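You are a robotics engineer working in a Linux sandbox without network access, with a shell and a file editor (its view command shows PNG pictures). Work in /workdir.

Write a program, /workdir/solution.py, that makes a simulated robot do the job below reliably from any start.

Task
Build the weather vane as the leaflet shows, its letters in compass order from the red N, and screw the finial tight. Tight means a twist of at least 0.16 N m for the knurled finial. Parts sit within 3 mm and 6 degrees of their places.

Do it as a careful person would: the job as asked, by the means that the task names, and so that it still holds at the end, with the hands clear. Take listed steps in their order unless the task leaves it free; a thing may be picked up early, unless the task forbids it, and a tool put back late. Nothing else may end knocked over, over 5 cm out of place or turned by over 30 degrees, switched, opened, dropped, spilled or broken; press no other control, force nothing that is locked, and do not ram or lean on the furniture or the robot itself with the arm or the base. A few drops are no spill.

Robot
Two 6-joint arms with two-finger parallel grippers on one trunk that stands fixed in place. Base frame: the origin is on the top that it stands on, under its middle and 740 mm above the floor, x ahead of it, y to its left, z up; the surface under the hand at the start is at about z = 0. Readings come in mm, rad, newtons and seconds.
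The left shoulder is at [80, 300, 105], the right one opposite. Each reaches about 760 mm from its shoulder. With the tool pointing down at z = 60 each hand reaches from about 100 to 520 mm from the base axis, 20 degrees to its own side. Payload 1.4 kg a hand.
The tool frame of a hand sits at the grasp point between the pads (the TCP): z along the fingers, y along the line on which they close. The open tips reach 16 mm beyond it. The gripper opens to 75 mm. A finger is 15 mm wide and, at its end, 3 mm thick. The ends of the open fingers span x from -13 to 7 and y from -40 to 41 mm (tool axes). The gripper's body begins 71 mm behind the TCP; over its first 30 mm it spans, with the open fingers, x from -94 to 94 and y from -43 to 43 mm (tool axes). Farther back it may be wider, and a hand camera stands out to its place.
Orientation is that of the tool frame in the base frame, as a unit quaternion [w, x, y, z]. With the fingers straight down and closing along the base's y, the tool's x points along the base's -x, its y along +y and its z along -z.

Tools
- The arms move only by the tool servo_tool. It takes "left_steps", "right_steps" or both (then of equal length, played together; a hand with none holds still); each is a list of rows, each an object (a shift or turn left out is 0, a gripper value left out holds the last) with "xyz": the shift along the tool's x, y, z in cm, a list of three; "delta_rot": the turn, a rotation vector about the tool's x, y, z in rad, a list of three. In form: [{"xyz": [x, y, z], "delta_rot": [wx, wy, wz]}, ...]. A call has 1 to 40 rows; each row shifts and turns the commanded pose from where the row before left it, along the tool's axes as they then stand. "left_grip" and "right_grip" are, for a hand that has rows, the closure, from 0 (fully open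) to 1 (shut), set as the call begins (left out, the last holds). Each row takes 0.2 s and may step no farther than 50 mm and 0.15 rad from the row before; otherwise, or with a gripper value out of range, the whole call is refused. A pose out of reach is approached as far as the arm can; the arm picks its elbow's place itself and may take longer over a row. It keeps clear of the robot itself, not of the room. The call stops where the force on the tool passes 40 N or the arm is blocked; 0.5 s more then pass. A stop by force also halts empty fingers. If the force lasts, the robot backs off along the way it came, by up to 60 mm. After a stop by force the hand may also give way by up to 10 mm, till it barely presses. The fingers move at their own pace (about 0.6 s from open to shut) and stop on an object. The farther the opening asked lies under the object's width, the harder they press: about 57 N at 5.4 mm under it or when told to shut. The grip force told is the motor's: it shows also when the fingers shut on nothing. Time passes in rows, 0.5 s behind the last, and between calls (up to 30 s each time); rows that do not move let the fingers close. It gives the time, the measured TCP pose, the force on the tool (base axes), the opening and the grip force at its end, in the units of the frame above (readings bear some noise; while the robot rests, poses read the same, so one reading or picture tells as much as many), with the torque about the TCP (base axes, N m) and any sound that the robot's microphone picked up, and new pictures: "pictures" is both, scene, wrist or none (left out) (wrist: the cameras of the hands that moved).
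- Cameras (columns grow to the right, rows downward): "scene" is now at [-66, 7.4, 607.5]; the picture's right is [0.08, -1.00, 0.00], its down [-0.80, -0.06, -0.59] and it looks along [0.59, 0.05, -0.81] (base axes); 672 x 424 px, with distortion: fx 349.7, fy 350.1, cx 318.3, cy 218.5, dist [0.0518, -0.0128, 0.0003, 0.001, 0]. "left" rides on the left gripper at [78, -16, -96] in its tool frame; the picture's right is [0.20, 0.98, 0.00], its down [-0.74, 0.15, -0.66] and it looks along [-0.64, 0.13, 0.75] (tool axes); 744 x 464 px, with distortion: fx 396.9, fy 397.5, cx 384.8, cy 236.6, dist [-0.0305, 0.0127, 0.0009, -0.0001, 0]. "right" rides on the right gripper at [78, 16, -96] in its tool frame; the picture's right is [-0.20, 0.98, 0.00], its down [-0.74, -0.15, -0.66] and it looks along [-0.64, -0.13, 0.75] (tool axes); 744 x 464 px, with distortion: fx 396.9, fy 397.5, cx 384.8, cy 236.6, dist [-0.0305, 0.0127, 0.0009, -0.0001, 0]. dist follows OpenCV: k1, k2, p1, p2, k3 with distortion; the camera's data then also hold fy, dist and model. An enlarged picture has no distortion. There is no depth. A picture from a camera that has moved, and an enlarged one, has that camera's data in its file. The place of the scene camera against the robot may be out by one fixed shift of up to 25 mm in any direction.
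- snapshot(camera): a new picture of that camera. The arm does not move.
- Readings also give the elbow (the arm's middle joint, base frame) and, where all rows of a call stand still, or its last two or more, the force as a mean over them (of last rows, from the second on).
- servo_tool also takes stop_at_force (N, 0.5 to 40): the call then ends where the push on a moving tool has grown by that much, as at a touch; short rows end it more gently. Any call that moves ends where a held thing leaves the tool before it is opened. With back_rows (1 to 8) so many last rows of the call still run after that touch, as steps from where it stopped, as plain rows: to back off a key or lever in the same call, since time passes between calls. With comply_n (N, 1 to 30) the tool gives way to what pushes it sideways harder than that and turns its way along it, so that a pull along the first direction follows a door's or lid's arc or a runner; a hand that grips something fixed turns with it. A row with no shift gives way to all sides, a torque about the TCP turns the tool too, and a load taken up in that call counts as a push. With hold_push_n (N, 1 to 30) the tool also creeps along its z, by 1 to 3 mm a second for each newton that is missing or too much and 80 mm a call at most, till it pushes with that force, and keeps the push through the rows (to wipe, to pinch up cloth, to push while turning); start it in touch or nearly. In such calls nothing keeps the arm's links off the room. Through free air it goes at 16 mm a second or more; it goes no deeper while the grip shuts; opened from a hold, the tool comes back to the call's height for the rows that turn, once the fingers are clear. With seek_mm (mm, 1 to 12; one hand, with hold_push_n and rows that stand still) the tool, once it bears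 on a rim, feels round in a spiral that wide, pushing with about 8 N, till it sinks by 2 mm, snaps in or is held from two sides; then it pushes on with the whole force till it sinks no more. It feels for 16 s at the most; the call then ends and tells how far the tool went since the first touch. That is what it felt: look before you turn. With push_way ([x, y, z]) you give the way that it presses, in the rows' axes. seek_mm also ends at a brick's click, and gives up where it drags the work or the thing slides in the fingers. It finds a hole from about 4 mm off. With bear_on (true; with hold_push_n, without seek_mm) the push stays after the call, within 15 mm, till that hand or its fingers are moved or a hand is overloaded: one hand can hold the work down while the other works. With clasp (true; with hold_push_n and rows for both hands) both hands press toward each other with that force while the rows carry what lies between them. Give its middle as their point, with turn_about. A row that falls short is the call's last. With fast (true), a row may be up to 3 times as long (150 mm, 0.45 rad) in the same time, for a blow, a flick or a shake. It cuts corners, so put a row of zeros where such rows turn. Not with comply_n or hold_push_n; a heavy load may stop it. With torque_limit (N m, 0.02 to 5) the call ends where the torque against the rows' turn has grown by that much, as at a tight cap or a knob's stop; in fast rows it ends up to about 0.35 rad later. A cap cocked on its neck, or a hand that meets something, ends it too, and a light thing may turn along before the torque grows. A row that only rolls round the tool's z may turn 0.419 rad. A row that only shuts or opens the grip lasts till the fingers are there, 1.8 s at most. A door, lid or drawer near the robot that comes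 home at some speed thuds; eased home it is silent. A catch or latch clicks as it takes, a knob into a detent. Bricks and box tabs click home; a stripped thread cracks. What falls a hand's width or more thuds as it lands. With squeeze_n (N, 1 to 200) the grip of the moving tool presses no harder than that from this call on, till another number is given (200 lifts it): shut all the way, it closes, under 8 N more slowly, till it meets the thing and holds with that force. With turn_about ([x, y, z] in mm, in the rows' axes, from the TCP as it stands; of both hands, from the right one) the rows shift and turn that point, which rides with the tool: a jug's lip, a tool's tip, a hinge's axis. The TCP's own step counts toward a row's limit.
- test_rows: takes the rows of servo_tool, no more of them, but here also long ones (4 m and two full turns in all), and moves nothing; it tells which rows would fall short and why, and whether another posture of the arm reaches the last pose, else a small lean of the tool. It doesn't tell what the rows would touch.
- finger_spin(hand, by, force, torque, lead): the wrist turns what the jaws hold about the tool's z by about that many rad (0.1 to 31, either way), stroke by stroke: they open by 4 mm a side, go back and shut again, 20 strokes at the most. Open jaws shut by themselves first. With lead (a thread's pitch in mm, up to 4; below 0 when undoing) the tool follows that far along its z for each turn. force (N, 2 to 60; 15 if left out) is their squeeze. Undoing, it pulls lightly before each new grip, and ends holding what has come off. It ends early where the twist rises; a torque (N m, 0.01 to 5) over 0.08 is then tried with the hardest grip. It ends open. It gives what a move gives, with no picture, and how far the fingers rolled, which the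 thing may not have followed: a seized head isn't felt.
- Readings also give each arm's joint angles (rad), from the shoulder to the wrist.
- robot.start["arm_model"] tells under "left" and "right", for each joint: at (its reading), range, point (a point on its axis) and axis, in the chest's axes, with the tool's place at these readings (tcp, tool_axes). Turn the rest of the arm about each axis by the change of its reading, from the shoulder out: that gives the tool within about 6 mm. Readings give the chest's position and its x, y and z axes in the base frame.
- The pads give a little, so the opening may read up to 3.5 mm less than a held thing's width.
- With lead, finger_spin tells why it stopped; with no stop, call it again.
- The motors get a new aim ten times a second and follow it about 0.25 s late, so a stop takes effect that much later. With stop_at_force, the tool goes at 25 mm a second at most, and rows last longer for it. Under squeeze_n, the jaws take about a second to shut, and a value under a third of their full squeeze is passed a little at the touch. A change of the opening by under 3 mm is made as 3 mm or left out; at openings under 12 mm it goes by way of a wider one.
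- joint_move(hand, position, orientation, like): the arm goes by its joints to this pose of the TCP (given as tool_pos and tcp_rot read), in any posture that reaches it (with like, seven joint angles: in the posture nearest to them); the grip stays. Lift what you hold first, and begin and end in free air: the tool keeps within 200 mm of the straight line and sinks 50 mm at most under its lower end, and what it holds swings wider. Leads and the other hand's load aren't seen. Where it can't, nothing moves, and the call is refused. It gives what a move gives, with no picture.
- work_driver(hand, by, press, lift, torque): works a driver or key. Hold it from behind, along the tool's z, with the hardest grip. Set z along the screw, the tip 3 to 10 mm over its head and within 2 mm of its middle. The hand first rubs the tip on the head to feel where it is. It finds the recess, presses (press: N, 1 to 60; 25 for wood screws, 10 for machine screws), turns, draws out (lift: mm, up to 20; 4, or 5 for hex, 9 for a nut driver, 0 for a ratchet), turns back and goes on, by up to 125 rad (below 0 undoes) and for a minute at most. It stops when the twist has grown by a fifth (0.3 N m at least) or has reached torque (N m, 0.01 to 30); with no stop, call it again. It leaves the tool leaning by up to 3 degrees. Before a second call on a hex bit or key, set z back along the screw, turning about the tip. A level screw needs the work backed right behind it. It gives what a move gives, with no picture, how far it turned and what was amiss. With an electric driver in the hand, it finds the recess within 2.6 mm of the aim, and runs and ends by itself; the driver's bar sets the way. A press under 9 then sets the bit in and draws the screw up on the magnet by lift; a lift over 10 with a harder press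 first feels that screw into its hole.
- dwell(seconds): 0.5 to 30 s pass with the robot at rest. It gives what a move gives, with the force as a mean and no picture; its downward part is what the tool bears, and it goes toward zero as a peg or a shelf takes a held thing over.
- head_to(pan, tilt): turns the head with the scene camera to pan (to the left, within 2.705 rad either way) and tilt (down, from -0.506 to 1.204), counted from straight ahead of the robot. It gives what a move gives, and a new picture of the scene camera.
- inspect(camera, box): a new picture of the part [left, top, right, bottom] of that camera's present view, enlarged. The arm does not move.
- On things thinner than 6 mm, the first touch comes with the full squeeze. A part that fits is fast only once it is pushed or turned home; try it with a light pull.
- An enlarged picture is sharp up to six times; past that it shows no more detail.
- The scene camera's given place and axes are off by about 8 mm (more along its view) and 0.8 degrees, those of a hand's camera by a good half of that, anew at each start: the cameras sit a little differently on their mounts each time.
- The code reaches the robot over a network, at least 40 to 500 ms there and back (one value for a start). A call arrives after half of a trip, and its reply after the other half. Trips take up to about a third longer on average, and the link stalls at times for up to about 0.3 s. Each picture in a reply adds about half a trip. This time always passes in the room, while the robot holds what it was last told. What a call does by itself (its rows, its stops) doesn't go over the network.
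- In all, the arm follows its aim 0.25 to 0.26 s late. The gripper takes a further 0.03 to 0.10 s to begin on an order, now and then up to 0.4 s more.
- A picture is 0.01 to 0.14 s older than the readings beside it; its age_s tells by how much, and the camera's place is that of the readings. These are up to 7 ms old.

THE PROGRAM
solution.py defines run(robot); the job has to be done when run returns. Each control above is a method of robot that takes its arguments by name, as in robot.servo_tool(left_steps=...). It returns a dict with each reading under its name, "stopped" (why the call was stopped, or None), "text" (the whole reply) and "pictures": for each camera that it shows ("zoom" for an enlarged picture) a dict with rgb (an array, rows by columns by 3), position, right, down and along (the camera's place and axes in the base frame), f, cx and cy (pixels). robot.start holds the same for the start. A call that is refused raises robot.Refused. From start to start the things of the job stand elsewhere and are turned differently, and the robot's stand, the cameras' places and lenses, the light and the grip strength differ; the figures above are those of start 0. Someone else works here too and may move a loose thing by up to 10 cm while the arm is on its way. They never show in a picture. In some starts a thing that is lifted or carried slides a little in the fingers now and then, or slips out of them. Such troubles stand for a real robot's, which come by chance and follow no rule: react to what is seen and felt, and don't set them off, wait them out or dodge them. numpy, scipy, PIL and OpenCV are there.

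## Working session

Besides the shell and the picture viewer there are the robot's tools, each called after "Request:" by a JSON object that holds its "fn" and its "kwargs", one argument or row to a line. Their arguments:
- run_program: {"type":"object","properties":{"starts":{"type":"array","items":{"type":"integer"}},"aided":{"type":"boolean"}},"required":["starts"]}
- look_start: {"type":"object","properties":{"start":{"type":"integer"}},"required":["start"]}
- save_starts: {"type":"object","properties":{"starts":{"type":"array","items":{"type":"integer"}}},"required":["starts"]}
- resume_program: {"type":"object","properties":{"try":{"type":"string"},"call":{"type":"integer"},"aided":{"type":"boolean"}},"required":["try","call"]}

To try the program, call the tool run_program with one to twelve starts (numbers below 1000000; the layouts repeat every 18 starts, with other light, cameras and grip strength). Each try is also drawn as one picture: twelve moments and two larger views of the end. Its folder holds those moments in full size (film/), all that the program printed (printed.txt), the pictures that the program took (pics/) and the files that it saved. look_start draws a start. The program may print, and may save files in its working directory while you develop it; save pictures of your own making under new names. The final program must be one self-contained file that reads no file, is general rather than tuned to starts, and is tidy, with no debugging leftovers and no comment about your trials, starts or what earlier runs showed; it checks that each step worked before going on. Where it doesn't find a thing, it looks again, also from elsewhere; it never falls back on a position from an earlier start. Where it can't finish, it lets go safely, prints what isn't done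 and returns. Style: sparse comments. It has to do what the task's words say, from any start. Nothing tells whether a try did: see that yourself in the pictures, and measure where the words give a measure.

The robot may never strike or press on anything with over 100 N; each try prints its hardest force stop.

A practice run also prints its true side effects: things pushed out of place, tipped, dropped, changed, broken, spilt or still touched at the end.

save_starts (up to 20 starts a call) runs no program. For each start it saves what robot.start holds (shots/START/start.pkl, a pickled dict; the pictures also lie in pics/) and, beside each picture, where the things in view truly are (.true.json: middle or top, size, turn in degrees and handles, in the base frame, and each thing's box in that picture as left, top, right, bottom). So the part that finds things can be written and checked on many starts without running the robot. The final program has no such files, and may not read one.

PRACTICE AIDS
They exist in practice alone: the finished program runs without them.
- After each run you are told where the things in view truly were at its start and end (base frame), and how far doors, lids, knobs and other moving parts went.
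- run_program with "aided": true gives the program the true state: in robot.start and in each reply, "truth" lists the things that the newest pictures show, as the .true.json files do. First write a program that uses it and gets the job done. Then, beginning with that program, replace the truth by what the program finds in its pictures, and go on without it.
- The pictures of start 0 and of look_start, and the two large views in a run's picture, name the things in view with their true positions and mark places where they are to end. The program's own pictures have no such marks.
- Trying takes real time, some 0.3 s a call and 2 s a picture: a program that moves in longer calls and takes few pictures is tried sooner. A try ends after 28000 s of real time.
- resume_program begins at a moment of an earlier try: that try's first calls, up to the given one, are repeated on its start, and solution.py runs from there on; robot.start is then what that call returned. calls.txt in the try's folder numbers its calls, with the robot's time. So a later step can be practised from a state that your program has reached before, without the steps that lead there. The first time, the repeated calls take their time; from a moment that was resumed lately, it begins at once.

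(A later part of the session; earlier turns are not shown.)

```bash
cd /workdir && ls && wc -l src/* && cat build.sh && cat src/a_* src/b_* src/c_*
```

```text
bak
build.sh
dev
pics
runs
shots
solution.py
src
start0
survey
sv
   171 src/a_kin.py
   114 src/b_solid.py
   165 src/c_parts.py
   193 src/d_hand.py
   252 src/e_fit.py
   251 src/f_rig.py
   335 src/g_find.py
   176 src/h_bench.py
   258 src/i_plan.py
   259 src/j_look.py
   380 src/k_work.py
   247 src/l_build.py
  2801 total
#!/bin/bash
cd /workdir
if [ "$1" = final ]; then cat src/*.py | grep -v '#dbg$' > solution.py; else cat src/*.py dev/hooks.py "$@" > solution.py; fi
"""Builds the weather vane: sleeves, hubs, letters, cups and fish go onto the mast, then the finial is screwed tight."""
import math
from collections import Counter

import numpy as np
import cv2
from scipy import ndimage
from scipy.spatial import ConvexHull, cKDTree
from scipy.spatial.transform import Rotation as Rot

EX, EY, EZ = np.eye(3)
PI, DEG = math.pi, math.pi / 180
SIDE = {'left': 1.0, 'right': -1.0}
OTHER = {'left': 'right', 'right': 'left'}


# ---------------------------------------------------------------- geometry (poses are 4x4, singly or in stacks)

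def vec(*a):
    return np.array(a, float)


def norm(v):
    return float(np.linalg.norm(v))


def unit(v):
    v = np.asarray(v, float)
    return v / (np.linalg.norm(v, axis=-1, keepdims=True) + 1e-12)


def wrap(a, period=2 * PI):
    return (a + period / 2) % period - period / 2


def rot(v):
    return cv2.Rodrigues(np.asarray(v, float).reshape(3, 1))[0]


def rotvec(R):
    return Rot.from_matrix(R).as_rotvec()


def spin(axis, a):
    R, i, j = np.zeros(np.shape(a) + (3, 3)), (axis + 1) % 3, (axis + 2) % 3
    R[..., axis, axis] = 1
    R[..., i, i] = R[..., j, j] = np.cos(a)
    R[..., j, i] = np.sin(a)
    R[..., i, j] = -R[..., j, i]
    return R


def rx(a):
    return spin(0, a)


def ry(a):
    return spin(1, a)


def rz(a):
    return spin(2, a)


def pose(p=(0, 0, 0), R=np.eye(3)):
    T = np.zeros(np.broadcast_shapes(np.shape(p)[:-1], np.shape(R)[:-2]) + (4, 4))
    T[..., :3, :3], T[..., :3, 3], T[..., 3, 3] = R, p, 1
    return T


def inv(T):
    R = np.swapaxes(T[..., :3, :3], -1, -2)
    return pose(-(R @ T[..., :3, 3:])[..., 0], R)


def apply(T, P):
    if T.ndim == 2:
        return np.asarray(P, float) @ T[:3, :3].T + T[:3, 3]
    return np.asarray(P, float) @ np.swapaxes(T[:, :3, :3], 1, 2) + T[:, None, :3, 3]


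def shifted(T, d):
    return pose(T[..., :3, 3] + d, T[..., :3, :3])


def backed(T, distance):
    return T @ pose((0, 0, -distance))


def turning(R, about):
    return pose(about - R @ about, R)


def tool_rot(azimuth, lean=0.0, roll=0.0):
    """Fingers down, swung out by lean toward azimuth, then rolled about their own axis."""
    return rz(azimuth) @ ry(PI - lean) @ rz(roll)


def heading(v):
    return np.arctan2(v[..., 1], v[..., 0])


def between(A, B, n):
    """n + 1 poses on the straight way from A to B."""
    t = np.linspace(0, 1, n + 1)[:, None]
    R = A[:3, :3] @ Rot.from_rotvec(t * rotvec(A[:3, :3].T @ B[:3, :3])).as_matrix()
    return pose(A[:3, 3] + t * (B[:3, 3] - A[:3, 3]), R)


def apart(A, B):
    return norm(A[:3, 3] - B[:3, 3]), norm(rotvec(A[:3, :3].T @ B[:3, :3]))


def offset(A, B):
    """The shift and the turn that lead from A to B."""
    return np.concatenate([(B - A)[..., :3, 3], rotvec(B[..., :3, :3] @ np.swapaxes(A[..., :3, :3], -1, -2))], -1)


def grid(*axes):
    return [a.ravel() for a in np.meshgrid(*axes, indexing='ij')]


# ---------------------------------------------------------------- arm kinematics

BASE = {hand: vec(60, 300 * s, 0) for hand, s in SIDE.items()}
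SHOULDER_R, SHOULDER_Z = 20.0, 104.9
UPPER, FORE, FORE_BEND, WRIST = 264.05, 252.25, 0.2400, 73.9
TCP_IN_WRIST = vec(44.0, 0.0, 166.35)
Q_LOW = vec(-2.583, -1.536, FORE_BEND + 0.2, -1.536, -1.536, -2.059)
Q_HIGH = vec(2.583, 2.059, 3.054, 1.536, 1.536, 2.059)


def arm_points(hand, q):
    """Shoulder, elbow, wrist pitch joint, the wrist's pose before its yaw and roll, and the tool's pose."""
    q0, q1, q2, q3, q4, q5 = np.moveaxis(q, -1, 0)
    A = rz(q0)
    s = BASE[hand] + A @ vec(SHOULDER_R, 0, SHOULDER_Z)
    e = s + (A @ ry(q1))[..., 2] * UPPER
    w = e + (A @ ry(q1 + q2 - FORE_BEND))[..., 2] * FORE
    H = A @ ry(q1 + q2 + q3)
    c = w + H[..., 2] * WRIST
    R = H @ rx(q4) @ rz(q5)
    return s, e, w, pose(c, H), pose(c + R @ TCP_IN_WRIST, R)


def fk(hand, q):
    return arm_points(hand, q)[4]


def ik(hand, T):
    """Joint angles; a pose out of reach gets an elbow angle beyond its range."""
    R = T[..., :3, :3]
    c = T[..., :3, 3] - R @ TCP_IN_WRIST - BASE[hand]
    q0 = heading(c)
    M = rz(-q0) @ R
    pitch = wrap(np.arctan2(M[..., 0, 2], M[..., 2, 2]) - 2.6) + 2.6
    r = np.hypot(c[..., 0], c[..., 1]) - SHOULDER_R - WRIST * np.sin(pitch)
    z = c[..., 2] - SHOULDER_Z - WRIST * np.cos(pitch)
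    b = np.arccos(np.clip((r * r + z * z - UPPER ** 2 - FORE ** 2) / (2 * UPPER * FORE), -1, 1))
    q1 = np.arctan2(r, z) - np.arctan2(FORE * np.sin(b), UPPER + FORE * np.cos(b))
    q2 = b + FORE_BEND
    q4 = -np.arcsin(np.clip(M[..., 1, 2], -1, 1))
    return np.stack([q0, q1, q2, pitch - q1 - q2, q4, np.arctan2(M[..., 1, 0], M[..., 1, 1])], -1)


def joint_margin(q):
    """Angle to the nearest joint limit; near the wrist's lock and the base's axis it counts for less."""
    margin = np.minimum(q - Q_LOW, Q_HIGH - q).min(-1)
    pitch = q[..., 1:4].sum(-1)
    out = SHOULDER_R + UPPER * np.sin(q[..., 1]) + FORE * np.sin(q[..., 1] + q[..., 2] - FORE_BEND) + WRIST * np.sin(pitch)
    return np.minimum(np.minimum(margin, 1.3 - abs(q[..., 4])), (out - 40) / 300)


# ---------------------------------------------------------------- solids

class Piece:
    """A convex piece: its planes, and its edges with the normals on either side."""

    def __init__(self, points):
        points = np.asarray(points, float)
        hull = ConvexHull(points)
        self.points = points[hull.vertices]
        self.planes = hull.equations[np.unique(np.round(hull.equations, 4), axis=0, return_index=True)[1]]
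        self.centre = (self.points.min(0) + self.points.max(0)) / 2
        self.radius = float(np.linalg.norm(self.points - self.centre, axis=1).max())
        f, k = np.nonzero(hull.neighbors > np.arange(len(hull.simplices))[:, None])
        na, nb = hull.equations[f, :3], hull.equations[hull.neighbors[f, k], :3]
        bent = (na * nb).sum(1) < 0.99995
        a, b = points[hull.simplices[f, (k + 1) % 3]], points[hull.simplices[f, (k + 2) % 3]]
        self.edges = a[bent], b[bent], na[bent], nb[bent]

    def depth(self, P):
        return (P @ self.planes[:, :3].T + self.planes[:, 3]).max(1)


def box(centre, size, R=np.eye(3)):
    corners = np.array([(x, y, z) for x in (-1, 1) for y in (-1, 1) for z in (-1, 1)]) * size / 2
    return Piece(corners @ R.T + centre)


def ring(r, z, n):
    a = np.arange(n) * 2 * PI / n
    r = r * (1 + 0.25 * (PI / n) ** 2)
    return np.c_[r * np.cos(a), r * np.sin(a), np.full(n, float(z))]


def lathe(profile, n=32, T=np.eye(4)):
    return Piece(apply(T, np.vstack([ring(r, z, n) for r, z in profile])))


def rod(x0, x1, z, r):
    return lathe([(r, x0), (r, x1)], 20, pose((0, 0, z), ry(PI / 2)))


def plate(outline, thick):
    return Piece([(x, y, z) for x, z in outline for y in (-thick / 2, thick / 2)])


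def stroke(a, b, width, thick):
    a, b = vec(*a), vec(*b)
    t = unit(b - a)
    n = vec(-t[1], t[0]) * width / 2
    return plate([a - n, a + n, b + n, b - n], thick)


class Solid:
    """Convex pieces, plus outlines (points, normal) drawn on their faces, such as the mouths of holes."""

    def __init__(self, pieces, marks=(), step=1.2):
        self.pieces = pieces
        self.points = np.vstack([p.points for p in pieces])
        self.centre = (self.points.min(0) + self.points.max(0)) / 2
        self.radius = float(np.linalg.norm(self.points - self.centre, axis=1).max())
        sets = [p.edges + (np.full(len(p.edges[0]), i),) for i, p in enumerate(pieces)]
        for loop, n in marks:
            loop = np.asarray(loop, float)
            owner = int(np.argmin([abs(p.depth(loop).max()) for p in pieces]))
            n = np.broadcast_to(n, loop.shape)
            sets.append((loop, np.roll(loop, 1, 0), n, n, np.full(len(loop), owner)))
        a, b, na, nb, owner = (np.concatenate(x) for x in zip(*sets))
        length = np.linalg.norm(b - a, axis=1)
        count = np.maximum(1, np.round(length / step)).astype(int)
        e = np.repeat(np.arange(len(a)), count)
        s = (np.arange(len(e)) - np.repeat(np.cumsum(count) - count, count) + 0.5) / count[e]
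        P = a[e] + (b - a)[e] * s[:, None]
        keep = np.ones(len(P), bool)
        for i, p in enumerate(pieces):
            keep &= (owner[e] == i) | (p.depth(P) > 0.05)
        e = e[keep]
        self.P, self.tangent = P[keep], ((b - a) / length[:, None])[e]
        self.na, self.nb, self.owner, self.length = na[e], nb[e], owner[e], (length / count)[e]
        bend = (self.na * self.nb).sum(1)
        self.sharp = (bend < 0.75) | (bend > 0.99999)
        self.exact = np.ones(len(e), bool)
        self.da, self.db = (self.na * self.P).sum(1), (self.nb * self.P).sum(1)

    def edges_from(self, eye):
        """Indices of the edge points that face an eye, and which of them lie on the outline."""
        fa, fb = self.na @ eye > self.da, self.nb @ eye > self.db
        rim = fa != fb
        i = np.nonzero((rim | (self.sharp & fa)) & self.exact)[0]
        return i, rim[i]

    def hides(self, eye, P, owner=None, grow=-0.05):
        hidden = np.zeros(len(P), bool)
        D = eye - P
        dd = (D * D).sum(1)

        def near(c, r):
            t = np.clip(((c - P) * D).sum(1) / dd, 0, 1)
            return ((P + D * t[:, None] - c) ** 2).sum(1) < (r + max(grow, 0)) ** 2

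        if not near(self.centre, self.radius).any():
            return hidden
        for k, p in enumerate(self.pieces):
            test = near(p.centre, p.radius) & ~hidden
            if owner is not None:
                test &= owner != k
            i = np.nonzero(test)[0]
            if len(i):
                out = P[i] @ p.planes[:, :3].T + p.planes[:, 3] - grow
                rate = D[i] @ p.planes[:, :3].T + 1e-9
                t = -out / rate
                hidden[i] = np.where(rate < 0, t, 0).max(1) < np.where(rate > 0, t, 1).min(1)
        return hidden


# ---------------------------------------------------------------- the parts (mm; origin on the bore or peg, at the seat)

MAST_TOP, COLLAR, BORE = 252.0, 30.0, 4.4
HUB_HEIGHT, SOCKET_R, PEG = 22.0, 21.3, 18.0
RACK_SEATS = [vec(-20, y, 32) for y in (-96, -32, 32, 96)]


def drum(r, z0, z1, bevel=0.6, n=40):
    return lathe([(r - bevel, z0), (r, z0 + bevel), (r, z1 - bevel), (r - bevel, z1)], n)


def square(centre, width):
    return np.array([(-1, -1, 0), (1, -1, 0), (1, 1, 0), (-1, 1, 0)]) * width / 2 + centre


def beads(a, b, r):
    """Balls (x, y, z, radius) along a line: the shape that is kept clear of."""
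    n = int(norm(vec(*b) - a) / max(r, 4.0)) + 2
    return np.c_[np.linspace(a, b, n), np.full(n, float(r))]


def bore_marks(height):
    return [(ring(BORE, height, 24), EZ), (ring(BORE, 0, 24), -EZ)]


def pegged(width):
    peg = Piece([(x * w, y * w, z) for x in (-1, 1) for y in (-1, 1) for w, z in ((4, 0), (4, 2 - PEG), (2.5, -PEG))])
    return [box((0, 0, 7), vec(width, width, 14)), peg], [beads((0, 0, 6.5), (0, 0, 7.5), 7.5), beads((0, 0, -4), (0, 0, -14), 4.6)]


class Kind:
    def __init__(self, name, colour, pieces, balls, marks=(), step=1.2):
        self.name, self.colour = name, colour
        self.solid = Solid(pieces, marks, step)
        self.balls = np.vstack(balls).astype(float)


def make_sleeve(name, colour, height):
    return Kind(name, colour, [drum(9, 0, height)], [beads((0, 0, 8), (0, 0, height - 8), 9.5)], bore_marks(height))


def make_hub(name, colour, ways):
    turns = [rz(k * 2 * PI / ways) for k in range(ways)]
    pieces = [drum(14.5, 0, HUB_HEIGHT)] + [box(R @ vec(SOCKET_R, 0, 11), vec(14.6, 14.6, HUB_HEIGHT), R) for R in turns]
    marks = bore_marks(HUB_HEIGHT) + [(square(vec(SOCKET_R, 0, HUB_HEIGHT), 8.7) @ R.T, EZ) for R in turns]
    balls = [beads(R @ vec(r, 0, 7), R @ vec(r, 0, 15), 8.3) for R in turns for r in (7, SOCKET_R)]
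    return Kind(name, colour, pieces, balls, marks)


def make_letter(name, colour, *lines):
    pieces, balls = pegged(12.6)
    pieces.append(rod(6.3, 85, 7, 3))
    balls.append(beads((10, 0, 7), (82, 0, 7), 3))
    for line in lines:
        for a, b in zip(line, line[1:]):
            pieces.append(stroke(a, b, 5, 4))
            balls.append(beads((a[0], 0, a[1]), (b[0], 0, b[1]), 2.8))
    return Kind(name, colour, pieces, balls)


def make_cup():
    pieces, balls = pegged(12.3)
    bowl = pose((56.8, 3, 7), rx(PI / 2))
    pieces += [rod(6.1, 36.3, 7, 3), lathe([(21 * math.cos(a), 21 * math.sin(a)) for a in np.linspace(0, 1.5, 9)], 32, bowl)]
    balls += [beads((9, 0, 7), (36, 0, 7), 3), [(56.8, -6, 7, 12)],
              np.c_[apply(bowl, ring(16.5, 4, 14)), np.full(14, 5)], np.c_[apply(bowl, ring(11, 11, 8)), np.full(8, 5.5)]]
    return Kind('wind cup', 'steel', pieces, balls, [(apply(bowl, ring(19.9, 0, 40)), EY)])


def make_fish():
    def both(points):
        return [(x, 13 + s * z) for x, z in points for s in (1, -1)]

    pieces = [drum(10, 0, 26), rod(-24, 77, 13, 3), plate(both([(77, 12), (106, 0.1)]), 5),
              plate(both([(-23.5, 3), (-31, 11), (-53, 18), (-79.5, 14), (-104, 2.7)]), 1.8),
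              plate(both([(-104, 2.7), (-124, 17)]), 1.8)]
    balls = [beads((0, 0, 8), (0, 0, 18), 10.5), beads((-120, 0, 13), (-13, 0, 13), 3), beads((13, 0, 13), (103, 0, 13), 3)]
    for s in (1, -1):
        for line in ([(-32, 8), (-53, 15), (-79, 11), (-97, 3)], [(-111, 4), (-122, 14)], [(79, 9), (95, 2)]):
            balls += [beads((a[0], 0, 13 + s * a[1]), (b[0], 0, 13 + s * b[1]), 3) for a, b in zip(line, line[1:])]
    return Kind('fish pointer', 'copper', pieces, balls, bore_marks(26), 1.6)


def make_finial():
    pieces = [drum(8, 0, 5, 0.5, 32), lathe([(13.4, 5.4), (14, 6), (14, 15.8), (13.4, 16.4), (5, 19)], 40),
              lathe([(5, 19), (3.2, 22.3)], 20), lathe([(3.2, 22.3), (6.1, 25), (6.7, 27), (6, 29), (2.8, 34.2)], 20),
              lathe([(2.8, 34.2), (0.9, 42)], 12)]
    balls = [np.c_[ring(8.5, 11, 10), np.full(10, 6)], [(0, 0, 7, 8), (0, 0, 27, 7), (0, 0, 34, 3), (0, 0, 39, 3)]]
    return Kind('finial', 'brass', pieces, balls, [(ring(4.3, 0, 24), -EZ)], 1.0)


def make_foot():
    pieces = [lathe([(68, 3), (68, 10.8), (66.8, 12), (17, 21.6)], 96), lathe([(17, 21.6), (17, COLLAR)], 40),
              lathe([(4, COLLAR), (4, 241), (3.8, 250.2), (2.6, MAST_TOP)], 24)]
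    thread = [(ring(r, z, 24), unit(ring(1, 0, 24))) for r, z in ((4, 241.1), (3.8, 250.1))]
    balls = [np.c_[ring(r, z, n), np.full(n, 9)] for r, z, n in ((61, 6, 36), (45, 8, 24), (30, 11, 16), (10, 22, 6))]
    return Kind('foot', 'green', pieces, balls + [beads((0, 0, COLLAR), (0, 0, MAST_TOP - 3), 4.2)], thread * 2, 2.0)


def make_rack(name, seats, posts):
    pieces = [box((0, 0, 6), vec(100, 250, 12))] + [box((x, y, 22), vec(14.6, 14.6, 20)) for x, y, _ in seats]
    balls = [beads((x, -119, 5.5), (x, 119, 5.5), 7.5) for x in np.linspace(-44, 44, 11)]
    balls += [beads((x, y, 17), (x, y, 25), 8.3) for x, y, _ in seats]
    for x, y in posts:
        pieces += [lathe(profile, 20, pose((x, y, 0))) for profile in ([(10, 12), (10, 22)], [(3.7, 22), (3.7, 44)])]
        balls += [[(x, y, 15, 11)], beads((x, y, 26), (x, y, 41), 4)]
    return Kind(name, 'wood', pieces, balls, [(square(seat, 8.7), EZ) for seat in seats] * 2, 2.5)


def make_leaflet():
    lean = pose(R=ry(30 * DEG))
    balls = [beads(apply(lean, (6, -205, z)), apply(lean, (6, 205, z)), 10) for z in np.arange(6, 297, 14)]
    balls += [beads(apply(lean, (8, y, z)), (150, y, z * 0.866), 12) for y in (-198, 198) for z in np.arange(12, 290, 18)]
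    border = apply(lean, [(0, -202, 10), (0, 202, 10), (0, 202, 262), (0, -202, 262)])
    return Kind('leaflet', 'paper', [box(apply(lean, (1, 0, 149.5)), vec(2, 419, 297), lean[:3, :3])], balls, [(border, -lean[:3, 0])], 4)


def make_base_plate():
    rim = [ring(9.3, z, 16) + (25.2 * s, 90 * t, 0) for s in (1, -1) for t in (1, -1) for z in (0.8, 1)]
    return Solid([Piece(np.vstack(rim))], [(ring(2.7, 1, 12) + (19.5, y, 0), EZ) for y in (-89.7, -49.7, 49.7, 89.7)])


S_HALF = [(10.5, 11), (4.4, 15.5), (-3.7, 15.5), (-10, 12), (-11, 6.5), (-7.5, 2)]
LONG_SLEEVE, BRASS_SLEEVE = make_sleeve('long sleeve', 'dark', 50), make_sleeve('brass sleeve', 'brass', 40)
HUB4, HUB3 = make_hub('four-way hub', 'dark', 4), make_hub('three-way hub', 'steel', 3)
CUP, FISH, FINIAL, FOOT = make_cup(), make_fish(), make_finial(), make_foot()
BOSS = Kind('boss', 'copper', [drum(10, 0, 26)], [beads((0, 0, 8), (0, 0, 18), 10.5)])
LETTER_RACK, CUP_RACK = make_rack('letter rack', RACK_SEATS, []), make_rack('cup rack', [vec(-20, y, 32) for y in (-100, -34, 32)], [(20, 103)])
STACK = LONG_SLEEVE, HUB4, LONG_SLEEVE, HUB3, BRASS_SLEEVE, FISH, FINIAL
SEATS, WAYS = COLLAR + np.cumsum([0, 50, HUB_HEIGHT, 50, HUB_HEIGHT, 40, 27.5]), {HUB4: 4, HUB3: 3}
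ROUND = LONG_SLEEVE, BRASS_SLEEVE, FINIAL
LEAFLET, BASE_PLATE = make_leaflet(), make_base_plate()
# clockwise as seen from above
LETTERS = [make_letter('north letter', 'red', [(57.7, 44.6), (57.7, 11.8), (82.3, 44.6), (82.3, 11.8)]),
           make_letter('east letter', 'brass', [(67.7 + 11.8 * math.cos(a), 28 + 16 * math.sin(a)) for a in np.arange(13) * PI / 6],
                       [(53.4, 10.8), (82, 45.2)]),
           make_letter('south letter', 'brass', [(69 + x, 28.3 + z) for x, z in S_HALF + [(-x, -z) for x, z in S_HALF[::-1]]]),
           make_letter('west letter', 'brass', [(55.2, 44.6), (68.7, 12.2), (82.2, 44.6)])]
PARTS = [*STACK, *LETTERS, CUP, CUP, CUP]


def tipped(*ups):
    """Attitudes that bring these directions of a part to the top."""
    return [Rot.align_vectors([EZ], [unit(up)])[0].as_matrix() for up in ups]


def any_way_up(n):
    z, a = (np.arange(n) + 0.5) * 2 / n - 1, np.arange(n) * 2.39996
    return tipped(*np.c_[np.sqrt(1 - z * z) * np.cos(a), np.sqrt(1 - z * z) * np.sin(a), z])


# how each kind comes to rest on the table, how it may lean on other things, and the turn after which it looks the same
for kinds, rests, leans, period in (
        ([LONG_SLEEVE, BRASS_SLEEVE], tipped(EZ, EX), tipped((1, 0, 0.4)), PI),
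        ([HUB4], tipped(EZ), any_way_up(60)[26:], PI / 2),
        ([HUB3], tipped(EZ), any_way_up(60)[26:], 2 * PI / 3),
        ([CUP], tipped((0.2, 1, 0), (-0.04, -1, 0)), any_way_up(90), 2 * PI),
        ([FISH], tipped((0.04, 0, 1), (0.04, 0, -1), (0.07, 1, 0), (0.07, -1, 0)), tipped(*[(x, math.cos(a), math.sin(a)) for x in (-0.17, 0, 0.17) for a in np.arange(12) * PI / 6]), 2 * PI),
        ([FINIAL], tipped(EX, EZ), tipped((1, 0, -0.5), (1, 0, 0.5), (1, 0, 1)), 2 * PI),
        (LETTERS, tipped(EY, -EY), any_way_up(60), 2 * PI),
        ([LETTER_RACK, CUP_RACK, FOOT, LEAFLET], tipped(EZ), [], 2 * PI)):
    for kind in kinds:
        kind.rests, kind.leans, kind.period = rests, leans, period
```

```bash
cd /workdir && cat src/d_* src/e_*
```

```text
# ---------------------------------------------------------------- the robot's own shape, and clearance

def make_finger(side):
    """From sections (z, x of the sloping edge, y of the inner face, y of the back), tip first."""
    def slab(*sections):
        return Piece([(x, side * y, z) for z, back, inner, outer in sections for x in (back, 6.7) for y in (inner, outer)])

    tip, knee, waist = (16, -5.4, 0, 2.9), (-9.6, -27.3, 0.6, 7.4), (-37, -51, 2.7, 18.6)
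    heel = Piece([(x, side * y, z) for x, z in ((-51, -37), (-93, -51), (-93, -62), (-51, -62)) for y in (3, 19 if z > -40 else 27)])
    solid = Solid([slab(tip, knee), slab(knee, waist), slab(waist, (-52, -51, 3, 27), (-62, -51, 3, 27)), heel])
    solid.sharp[:], solid.exact = False, solid.P[:, 2] > -30
    return solid


def make_body(side):
    lens = pose((78, -16 * side, -96), np.c_[unit((0.2 * side, 0.98, 0)), unit((-0.74, 0.15 * side, -0.66)), unit((-0.64, 0.13 * side, 0.75))])
    return Solid([box((-46, 0, -75.5), vec(104, 100, 27)), lathe([(30, -166), (30, -89)], 12, pose((-44, 0, 0))),
                  box((-82, 0, -100), vec(24, 34, 26)), box(apply(lens, (0, 0, -12)), vec(25, 25, 25), lens[:3, :3]),
                  Piece([(x, y + d, z + e) for x, y, z in ((-18, 0, -120), (80, -17 * side, -108)) for d in (-7, 7) for e in (-7, 7)])],
                 step=50)


class Field:
    """Distance from a solid, sampled on a grid."""

    def __init__(self, solid, cell, pad):
        self.low, self.cell = solid.points.min(0) - pad, cell
        self.shape = ((solid.points.max(0) + pad - self.low) / cell).astype(int)
        inside = np.zeros(self.shape, bool)
        for p in solid.pieces:
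            a, b = (((x - self.low) / cell).astype(int) for x in (p.points.min(0), p.points.max(0) + 2 * cell))
            cells = np.stack(grid(*map(np.arange, a, b)), 1)
            inside[tuple(cells[p.depth(cells * cell + self.low) < 0.3 * cell].T)] = True
        self.values = ((ndimage.distance_transform_edt(~inside) - ndimage.distance_transform_edt(inside)) * cell).astype(np.float32)

    def at(self, x, y, z):
        i = [np.clip((v - low) / self.cell + 0.5, 0, n - 1).astype(int) for v, low, n in zip((x, y, z), self.low, self.shape)]
        return self.values[tuple(i)]


FINGERS = {s: make_finger(s) for s in (1, -1)}
BODIES = {hand: make_body(s) for hand, s in SIDE.items()}
FINGER_FIELD, BODY_FIELD = Field(FINGERS[1], 1.0, 45), Field(BODIES['left'], 2.0, 50)
POLE = beads((0, 0, 0), (-50, 0, 620), 50)
FAR = 35.0
COLUMNS = np.vstack([beads(base + 20 * EZ, base + 110 * EZ, 52) for base in BASE.values()])


def hand_gaps(P, opening, side=1.0):
    """Distances of points, given in tool axes, from the fingers and from the hand's body."""
    x, y, z = P[..., 0], P[..., 1], P[..., 2]
    return FINGER_FIELD.at(x, abs(y) - opening / 2, z), BODY_FIELD.at(x, y * side, z)


def arm_balls(hand, Q):
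    """Centres and radii of balls that cover the links (the first eleven) and the hand."""
    s, e, w, H, T = arm_points(hand, Q)
    t = np.linspace(0, 1, 5)[1:, None]
    wrist = apply(H, [(0, 0, 0), (-55, 0, 0), (0, 0, -40)])
    palm = apply(T, [(-44, 0, -125), (-20, 0, -65), (-70, 0, -70), (0, 0, -5), (85, -17 * SIDE[hand], -104), (35, 0, -112)])
    centres = np.concatenate([s[:, None] + (e - s)[:, None] * t, e[:, None] + (w - e)[:, None] * t, wrist, palm], 1)
    return centres, vec(52, 52, 52, 60, 58, 52, 48, 48, 40, 52, 42, 45, 66, 62, 45, 24, 30)


class Obstacles:
    """Small balls on the table, big balls for the rest of the robot, and the wall."""

    def __init__(self, small, big, wall):
        self.small, self.big, self.wall = small, big, wall
        self.tree = cKDTree(small[:, :3])

    def nearest(self, P):
        d, i = self.tree.query(P, 3, distance_upper_bound=100)
        return (d - np.append(self.small[:, 3], 0)[i]).min(-1)

    def of_load(self, balls, poses):
        """Gap between a part at each pose and the other things."""
        return np.minimum(FAR, (self.nearest(apply(poses, balls[:, :3])) - balls[:, 3]).min(1))

    def of_arm(self, hand, Q, opening, load=None):
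        """Gap around the arm at each posture; load holds the balls of a carried part, in tool axes."""
        if len(Q) > 150:
            openings = np.broadcast_to(opening, len(Q))
            return np.concatenate([self.of_arm(hand, Q[k:k + 150], openings[k:k + 150], load) for k in range(0, len(Q), 150)])
        if not len(Q):
            return np.zeros(0)
        T, opening = fk(hand, Q), np.broadcast_to(opening, len(Q))[:, None]
        centres, radii = arm_balls(hand, Q)
        links = centres[:, :11]
        gaps = [self.nearest(links) - radii[:11] - 5, links[..., 2] - radii[:11], self.wall - centres[..., 0] - radii,
                ball_gaps(centres, radii, self.big), body_gaps(hand, Q, opening),
                apply(T, BODIES[hand].points)[..., 2] - 3]
        for s, finger in FINGERS.items():
            gaps.append(apply(T, finger.points)[..., 2] + s * opening / 2 * T[:, 2, 1:2] + 1 + np.minimum(finger.points[:, 2], 0) / 25)
        middle = apply(T, [(0, 0, -75)])[:, 0]
        near = self.small[((self.small[:, :3] > middle.min(0) - 160) & (self.small[:, :3] < middle.max(0) + 160)).all(1)]
        if len(near):
            fingers, body = hand_gaps(apply(inv(T), near[:, :3]), opening, SIDE[hand])
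            gaps.append(np.minimum(fingers, body - 2.5) - near[:, 3])
        if load is not None:
            P = apply(T, load[:, :3])
            gaps += [self.nearest(P) - load[:, 3], P[..., 2] - load[:, 3], self.wall - P[..., 0],
                     ball_gaps(P, load[:, 3], np.vstack([self.big, COLUMNS]))]
        return np.minimum(FAR, np.min([g.min(1) for g in gaps], 0))


def ball_gaps(centres, radii, balls):
    return (np.linalg.norm(centres[:, :, None] - balls[:, :3], axis=3) - balls[:, 3]).min(2) - radii


def from_line(P, a, b):
    P, d = P - a[..., None, :], (b - a)[..., None, :]
    return np.linalg.norm(P - d * np.clip((P * d).sum(-1) / (d * d).sum(-1), 0, 1)[..., None], axis=-1)


def body_gaps(hand, Q, opening):
    """How much nearer the robot would let a hand come to its own upper arm and to the bases."""
    shoulder, elbow, _, _, T = arm_points(hand, Q)
    gaps = np.full((len(Q), 1), FAR)
    near = np.min([np.linalg.norm(T[:, :2, 3] - base[:2], axis=1) for base in BASE.values()], 0) < 300
    if near.any():
        lens = BODIES[hand].pieces[3].points
        finger = vec((7, 3, 16), (-5, 3, 16), (7, 7, -10), (-27, 7, -10), (7, 18, -37), (-51, 18, -37), (-93, 27, -51))
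        body = np.stack(grid((-98, -46, 6), (-50, 0, 50), (-62, -89)), 1)
        P = [apply(T[near], finger * (1, s, 1)) + s * (opening[near] / 2 * T[near, :3, 1])[:, None] for s in (1, -1)]
        P = np.concatenate(P + [apply(T[near], np.vstack([body, lens]))], 1)
        limit = np.r_[np.full(P.shape[1] - len(lens), 52), np.full(len(lens), 44)]
        lines = [from_line(P, shoulder[near], elbow[near]) - limit]
        for base in BASE.values():
            lines += [from_line(P, base, base + 100 * EZ) - limit - 16, from_line(P, base - 85 * EY, base + 85 * EY) - 52]
        gaps[near, 0] = np.min(lines, (0, 2))
    return gaps


JOINT_LEVER = vec(500, 500, 400, 260, 220, 130)


def joint_line(a, b, step=14.0):
    return np.linspace(a, b, int(norm((b - a) * JOINT_LEVER) / step) + 2)


def find_path(hand, start, goal, obstacles, opening, load=None):
    """Postures from start to goal that keep well clear, leaving and entering narrow places straight; None if there are none."""
    def gaps(Q):
        return obstacles.of_arm(hand, Q, opening, load)

    def way_out(q):
        T, best = fk(hand, q), (gaps(q[None])[0] + 3, q)
        for back, up in ((45, 0), (30, 30), (0, 45), (80, 0), (55, 55), (0, 90)):
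            Q = joint_line(q, ik(hand, shifted(backed(T, back), up * EZ)))
            gap = gaps(Q)
            if best[0] < 22 and joint_margin(Q[-1]) > 0.05 and gap.min() > gap[0] - 2 and gap[-1] > best[0]:
                best = gap[-1], Q[-1]
        return best[1]

    path = find_way(hand, way_out(start), way_out(goal), gaps) if norm(goal - start) > 0.25 else None
    return [start, *path, goal] if path else find_way(hand, start, goal, gaps)


def find_way(hand, start, goal, gaps):
    """Joins two postures, straight or by one or two waypoints."""
    ends = np.array([start, goal])
    end_gaps, end_places = gaps(ends), fk(hand, ends)[:, :3, 3]

    def free(a, b, margin):
        Q = joint_line(a, b)
        away = np.linalg.norm(fk(hand, Q)[:, None, :3, 3] - end_places, axis=2)
        need = np.minimum(margin, (end_gaps - 3 + 0.1 * away).min(1))
        return all((gaps(Q[k::4]) >= need[k::4]).all() for k in (2, 0, 1, 3))

    rng = np.random.default_rng(0)
    for margin in (24, 14):
        if free(start, goal, margin):
            return [start, goal]
        t = rng.uniform(0, 1, (500, 1))
        via = start + t * (goal - start) + rng.normal(0, 1, (500, 6)) * rng.uniform(0.05, 0.6, (500, 1))
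        via -= rng.uniform(0, 0.6, (500, 1)) * vec(0, 1, 0.3, -0.6, 0, 0)
        via = via[joint_margin(via) > 0.05]
        via = via[gaps(via) >= margin]
        via = via[np.argsort(sum(np.linalg.norm((via - q) * JOINT_LEVER, axis=1) for q in ends))]
        outward, inward = [], []
        for q in np.vstack([via[:40], via[40::4]]):
            first, last = free(start, q, margin), free(q, goal, margin)
            if first and last:
                return [start, q, goal]
            for a, b in ([(q, b) for b in inward[:5]] if first else [(a, q) for a in outward[:5]] if last else []):
                if free(a, b, margin):
                    return [start, a, b, goal]
            outward += [q] * first
            inward += [q] * last
    return None


# ---------------------------------------------------------------- fitting solids to pictures

class Frame:
    """A pose relative to a parent. With sigma (mm, then degrees; the parent's axes) a fit may move it."""

    def __init__(self, T, parent=None, sigma=None, solid=None):
        self.T, self.parent, self.solid = T, parent, solid
        self.expect(T, sigma)

    def expect(self, T, sigma):
        self.mean = T
        self.sigma = None if sigma is None else np.r_[sigma[:3], np.radians(sigma[3:])]

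    def chain(self):
        return [self] + (self.parent.chain() if self.parent else [])

    def world(self):
        return self.parent.world() @ self.T if self.parent else self.T


class View:
    """An undistorted picture, the frame of its camera, and the things that may block its sight."""

    def __init__(self, rgb, f, centre, frame, blockers=(), inner=0.5):
        self.rgb, self.f, self.centre, self.frame = rgb, f, np.asarray(centre, float), frame
        self.blockers, self.inner = list(blockers), inner
        self.size = vec(rgb.shape[1], rgb.shape[0])
        self.smooth = cv2.GaussianBlur(rgb.astype(np.float32), (0, 0), 0.8)
        fine = np.linalg.norm(np.diff(self.smooth[::4], axis=1), axis=2)
        self.floor = max(1.2, 2.5 * float(np.median(fine)))
        self.maps = {}

    def pixels(self, C):
        return C[..., :2] / np.maximum(C[..., 2:], 1.0) * self.f + self.centre

    def project(self, P):
        return self.pixels(apply(inv(self.frame.world()), P))

    def ray(self, u):
        T = self.frame.world()
        return T[:3, 3], unit(np.insert((np.asarray(u) - self.centre) / self.f, 2, 1.0, -1)) @ T[:3, :3].T

    def on_level(self, u, z):
        o, d = self.ray(u)
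        return o + d * (z - o[2]) / d[..., 2:]

    def inside(self, u, border=3):
        return ((u >= border) & (u < self.size - border)).all(-1)

    def edge_maps(self, scale):
        """Edge strength in eight directions, shrunk by scale and spread by a pixel."""
        if scale not in self.maps:
            small = cv2.resize(self.smooth, None, fx=1 / scale, fy=1 / scale, interpolation=cv2.INTER_AREA)
            gx, gy = cv2.Sobel(small, cv2.CV_32F, 1, 0) / 8, cv2.Sobel(small, cv2.CV_32F, 0, 1) / 8
            xx, xy, yy = (gx * gx).sum(2), (gx * gy).sum(2), (gy * gy).sum(2)
            g = np.sqrt(xx + yy)
            angle = 0.5 * np.arctan2(2 * xy, xx - yy)
            ridge = np.clip(g / (cv2.GaussianBlur(g, (0, 0), 2.0) + 0.5 * self.floor) - 0.7, 0, 1)
            strength = ridge * g / (g + 1.5 * self.floor)
            maps = [cv2.GaussianBlur(cv2.dilate(strength * np.cos(angle - k * PI / 8) ** 8, np.ones((2, 2))),
                                     (0, 0), 0.7) for k in range(8)]
            self.maps[scale] = np.stack(maps).astype(np.float32)
        return self.maps[scale]


class Outline:
    """The edge points of one body that one view can see."""

    def __init__(self, view, body, others=(), most=500, self_hiding=True):
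        solid, W, cam = body.solid, body.world(), view.frame.world()
        M = inv(cam) @ W
        eye = inv(M)[:3, 3]
        i, rim = solid.edges_from(eye)
        C = apply(M, solid.P[i])
        u = view.pixels(C)
        t = view.pixels(C + solid.tangent[i] @ M[:3, :3].T * 0.1) - u
        span = np.linalg.norm(t, axis=1) * np.maximum(C[:, 2], 1.0) / view.f * 10
        k = np.nonzero(view.inside(u) & (C[:, 2] > 20) & (span > 0.3))[0]
        share = max(1.0, len(k) / most)
        k = k[(np.arange(int(len(k) / share)) * share).astype(int)]
        self.whole = float((solid.length[i[k]] * span[k]).sum()) * share
        if self_hiding and len(k):
            k = k[~solid.hides(eye, solid.P[i[k]], solid.owner[i[k]])]
        for other, grow in [(b, 0.2) for b in others if b is not body] + view.blockers:
            if len(k) and other is not body:
                O = inv(other.world())
                k = k[~other.solid.hides(apply(O, cam[:3, 3]), apply(O @ W, solid.P[i[k]]), grow=grow)]
        self.view, self.body = view, body
        self.P, self.u, self.rim = solid.P[i[k]], u[k], rim[k]
        t = t[k] / np.linalg.norm(t[k], axis=1)[:, None]
        self.normal = np.c_[-t[:, 1], t[:, 0]]
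        outward = view.pixels(C[k] + (solid.na + solid.nb)[i[k]] @ M[:3, :3].T * 0.1) - self.u
        self.normal[(outward * self.normal).sum(1) < 0] *= -1
        self.mm = C[k, 2] / view.f
        self.weight = solid.length[i[k]] * span[k] * share * np.where(self.rim, 1.0, view.inner)
        self.shift = np.zeros(2)

    def scores(self, scale, reach):
        """How well the outline lies on edges, for every shift of up to reach cells either way."""
        maps = self.view.edge_maps(scale)
        _, h, w = maps.shape
        k = np.round(np.arctan2(self.normal[:, 1], self.normal[:, 0]) / (PI / 8)).astype(int) % 8
        c = np.round((self.u + 0.5) / scale).astype(int)
        d = np.arange(-reach, reach + 1)
        x, y = np.clip(c[:, :1] + d, 0, w - 1), np.clip(c[:, 1:] + d, 0, h - 1)
        found = maps.ravel()[((k * h)[:, None] + y)[:, :, None] * w + x[:, None, :]]
        return np.tensordot(self.weight.astype(np.float32), found, 1)

    def match(self, reach_mm):
        """Finds for each point the likeliest edge along its normal."""
        view, n = self.view, self.normal
        if not len(n):
            self.target, self.found = np.zeros(0), np.zeros(0)
            return
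        reach = max(2.0, reach_mm / float(np.median(self.mm)))
        s = np.arange(-math.ceil(reach) - 2, math.ceil(reach) + 3, dtype=np.float32)
        t = np.c_[n[:, 1], -n[:, 0]]
        line = (self.u + self.shift)[:, None] + n[:, None] * s[:, None]

        def colours(side):
            grid = (line + t[:, None] * side).astype(np.float32)
            return cv2.remap(view.smooth, grid[..., 0], grid[..., 1], cv2.INTER_LINEAR, borderMode=cv2.BORDER_REPLICATE)

        a, b, c = colours(-1.5), colours(0.0), colours(1.5)
        mean = (a + b + c) / 3
        g = np.linalg.norm(mean[:, 2:] - mean[:, :-2], axis=2) / 2
        across = np.linalg.norm(a - c, axis=2)[:, 2:-2] / 3
        lo, mid, hi = g[:, :-2], g[:, 1:-1], g[:, 2:]
        peak = (mid >= lo) & (mid > hi) & (mid > view.floor) & (across < 0.55 * mid + 0.3 * view.floor)
        worth = peak * mid / (mid + 4 * view.floor) * np.exp(-(s[2:-2] / reach) ** 2)
        r, j = np.arange(len(n)), worth.argmax(1)
        lo, mid, hi = lo[r, j], mid[r, j], hi[r, j]
        fine = np.clip(0.5 * (lo - hi) / np.minimum(lo - 2 * mid + hi, -1e-6), -0.5, 0.5)
        self.target = ((self.u + self.shift) * n).sum(1) + s[2:-2][j] + fine
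        self.found = peak[r, j] * mid / (mid + 1.5 * view.floor)

    def misses(self):
        """Distances (mm) from the matched edges, with the points and their gradients in the world."""
        cam = self.view.frame.world()
        X = apply(self.body.world(), self.P)
        C = apply(inv(cam), X)
        r = ((self.view.pixels(C) * self.normal).sum(1) - self.target) * self.mm
        g = np.c_[self.normal, -(self.normal * C[:, :2]).sum(1) / C[:, 2]]
        return r, X, g @ cam[:3, :3].T

    def support(self):
        """The share of the outline that lies on an edge."""
        if not len(self.P):
            return 0.0
        r = self.misses()[0]
        good = (self.found > 0) * np.exp(-(r / (0.3 + 0.9 * self.mm)) ** 4)
        return float((good * self.weight).sum() / self.weight.sum())


class Fit:
    """Moves the free frames till the edges of the bodies lie on the edges in the views."""

    def __init__(self, views, bodies, search=0.0, reaches=(2.5, 1.8, 1.2, 0.8, 0.6), most=500, pairs=None, others=(), loose=None):
        self.before = {frame: frame.T for frame in loose or {}}
        for frame in self.before:
            frame.expect(frame.T, loose[frame])
        self.pairs = pairs or [(v, b) for v in views for b in bodies]
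        frames = [f for v, b in self.pairs for f in v.frame.chain() + b.chain() if f.sigma is not None]
        self.frames = list(dict.fromkeys(frames))
        for k, reach in enumerate(reaches):
            self.outlines = [Outline(v, b, list(bodies) + list(others), most) for v, b in self.pairs]
            if k == 0 and search:
                self.find_shifts(search)
            for o in self.outlines:
                o.match(reach)
            if k == 0 and search:
                self.step(None)
            for _ in range(3):
                self.step(reach)
        for frame in self.before:
            frame.expect(frame.T, None)

    def undo(self):
        for frame, T in self.before.items():
            frame.T = T

    def find_shifts(self, search):
        """Bodies that can only move together against a camera are looked for together."""
        groups = {}
        for o in self.outlines:
            if len(o.P) > 5:
                apart = set(o.view.frame.chain()) ^ set(o.body.chain())
                loose = frozenset(f for f in apart if f.sigma is not None and f.sigma[:3].max() > 1.5)
                if loose:
                    groups.setdefault((o.view, loose), []).append(o)
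        for group in groups.values():
            mm = float(np.median(np.concatenate([o.mm for o in group])))
            scale = int(np.clip(round(max(0.55, search / 25) / mm), 1, 6))
            reach = max(2, int(search / mm / scale))
            d = np.arange(-reach, reach + 1)
            total = sum(o.scores(scale, reach) for o in group) * (1 - 0.12 * (d ** 2 + d[:, None] ** 2) / reach ** 2)
            y, x = np.unravel_index(total.argmax(), total.shape)
            for o in group:
                o.shift = vec(d[x], d[y]) * scale

    def step(self, reach):
        n = 6 * len(self.frames)
        H, b = np.zeros((n, n)), np.zeros(n)
        worlds = [f.world() for f in self.frames]
        for o in self.outlines:
            if not len(o.P):
                continue
            r, X, g = o.misses()
            w = o.weight * o.found / 12.0 / (0.1 ** 2 + (0.35 * o.mm) ** 2)
            if reach:
                w = w / (1 + (r / (0.25 * reach + 0.4 * o.mm)) ** 2) ** 2
            J = np.zeros((len(r), n))
            for k, (f, W) in enumerate(zip(self.frames, worlds)):
                sign = (f in o.body.chain()) - (f in o.view.frame.chain())
                if sign:
                    J[:, 6 * k:6 * k + 3] = sign * g @ W[:3, :3]
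                    J[:, 6 * k + 3:6 * k + 6] = sign * np.cross(X - W[:3, 3], g) @ W[:3, :3]
            H += J.T @ (J * w[:, None])
            b += J.T @ (w * r)
        for k, f in enumerate(self.frames):
            A = np.kron(np.eye(2), f.T[:3, :3]) / f.sigma[:, None]
            H[6 * k:6 * k + 6, 6 * k:6 * k + 6] += A.T @ A
            b[6 * k:6 * k + 6] += A.T @ (offset(f.mean, f.T) / f.sigma)
        self.H = H
        if n:
            d = -np.linalg.solve(H, b)
            for k, f in enumerate(self.frames):
                f.T = f.T @ pose(d[6 * k:6 * k + 3], rot(d[6 * k + 3:6 * k + 6]))

    def chosen(self, bodies, view):
        return [o for o in self.outlines if (not bodies or o.body in bodies) and view in (None, o.view)]

    def support(self, *bodies, view=None):
        """The share of the outlines, of some bodies or of all, that lies on edges."""
        return sum(o.support() * o.weight.sum() for o in self.chosen(bodies, view)) / max(self.seen(*bodies, view=view), 1e-9)

    def seen(self, *bodies, view=None):
        """Length (mm) of outline in sight."""
        return sum(o.weight.sum() for o in self.chosen(bodies, view))

    def doubt(self, body, point, against=None):
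        """Covariance of where a point of a body lies, in the world or against another frame."""
        X = apply(body.world(), point)
        J = np.zeros((3, len(self.H)))
        for k, f in enumerate(self.frames):
            sign = (f in body.chain()) - (against is not None and f in against.chain())
            W = f.world()
            J[:, 6 * k:6 * k + 3] = sign * W[:3, :3]
            J[:, 6 * k + 3:6 * k + 6] = sign * np.cross(W[:3, :3].T, X - W[:3, 3]).T
        return J @ np.linalg.solve(self.H, J.T)
```

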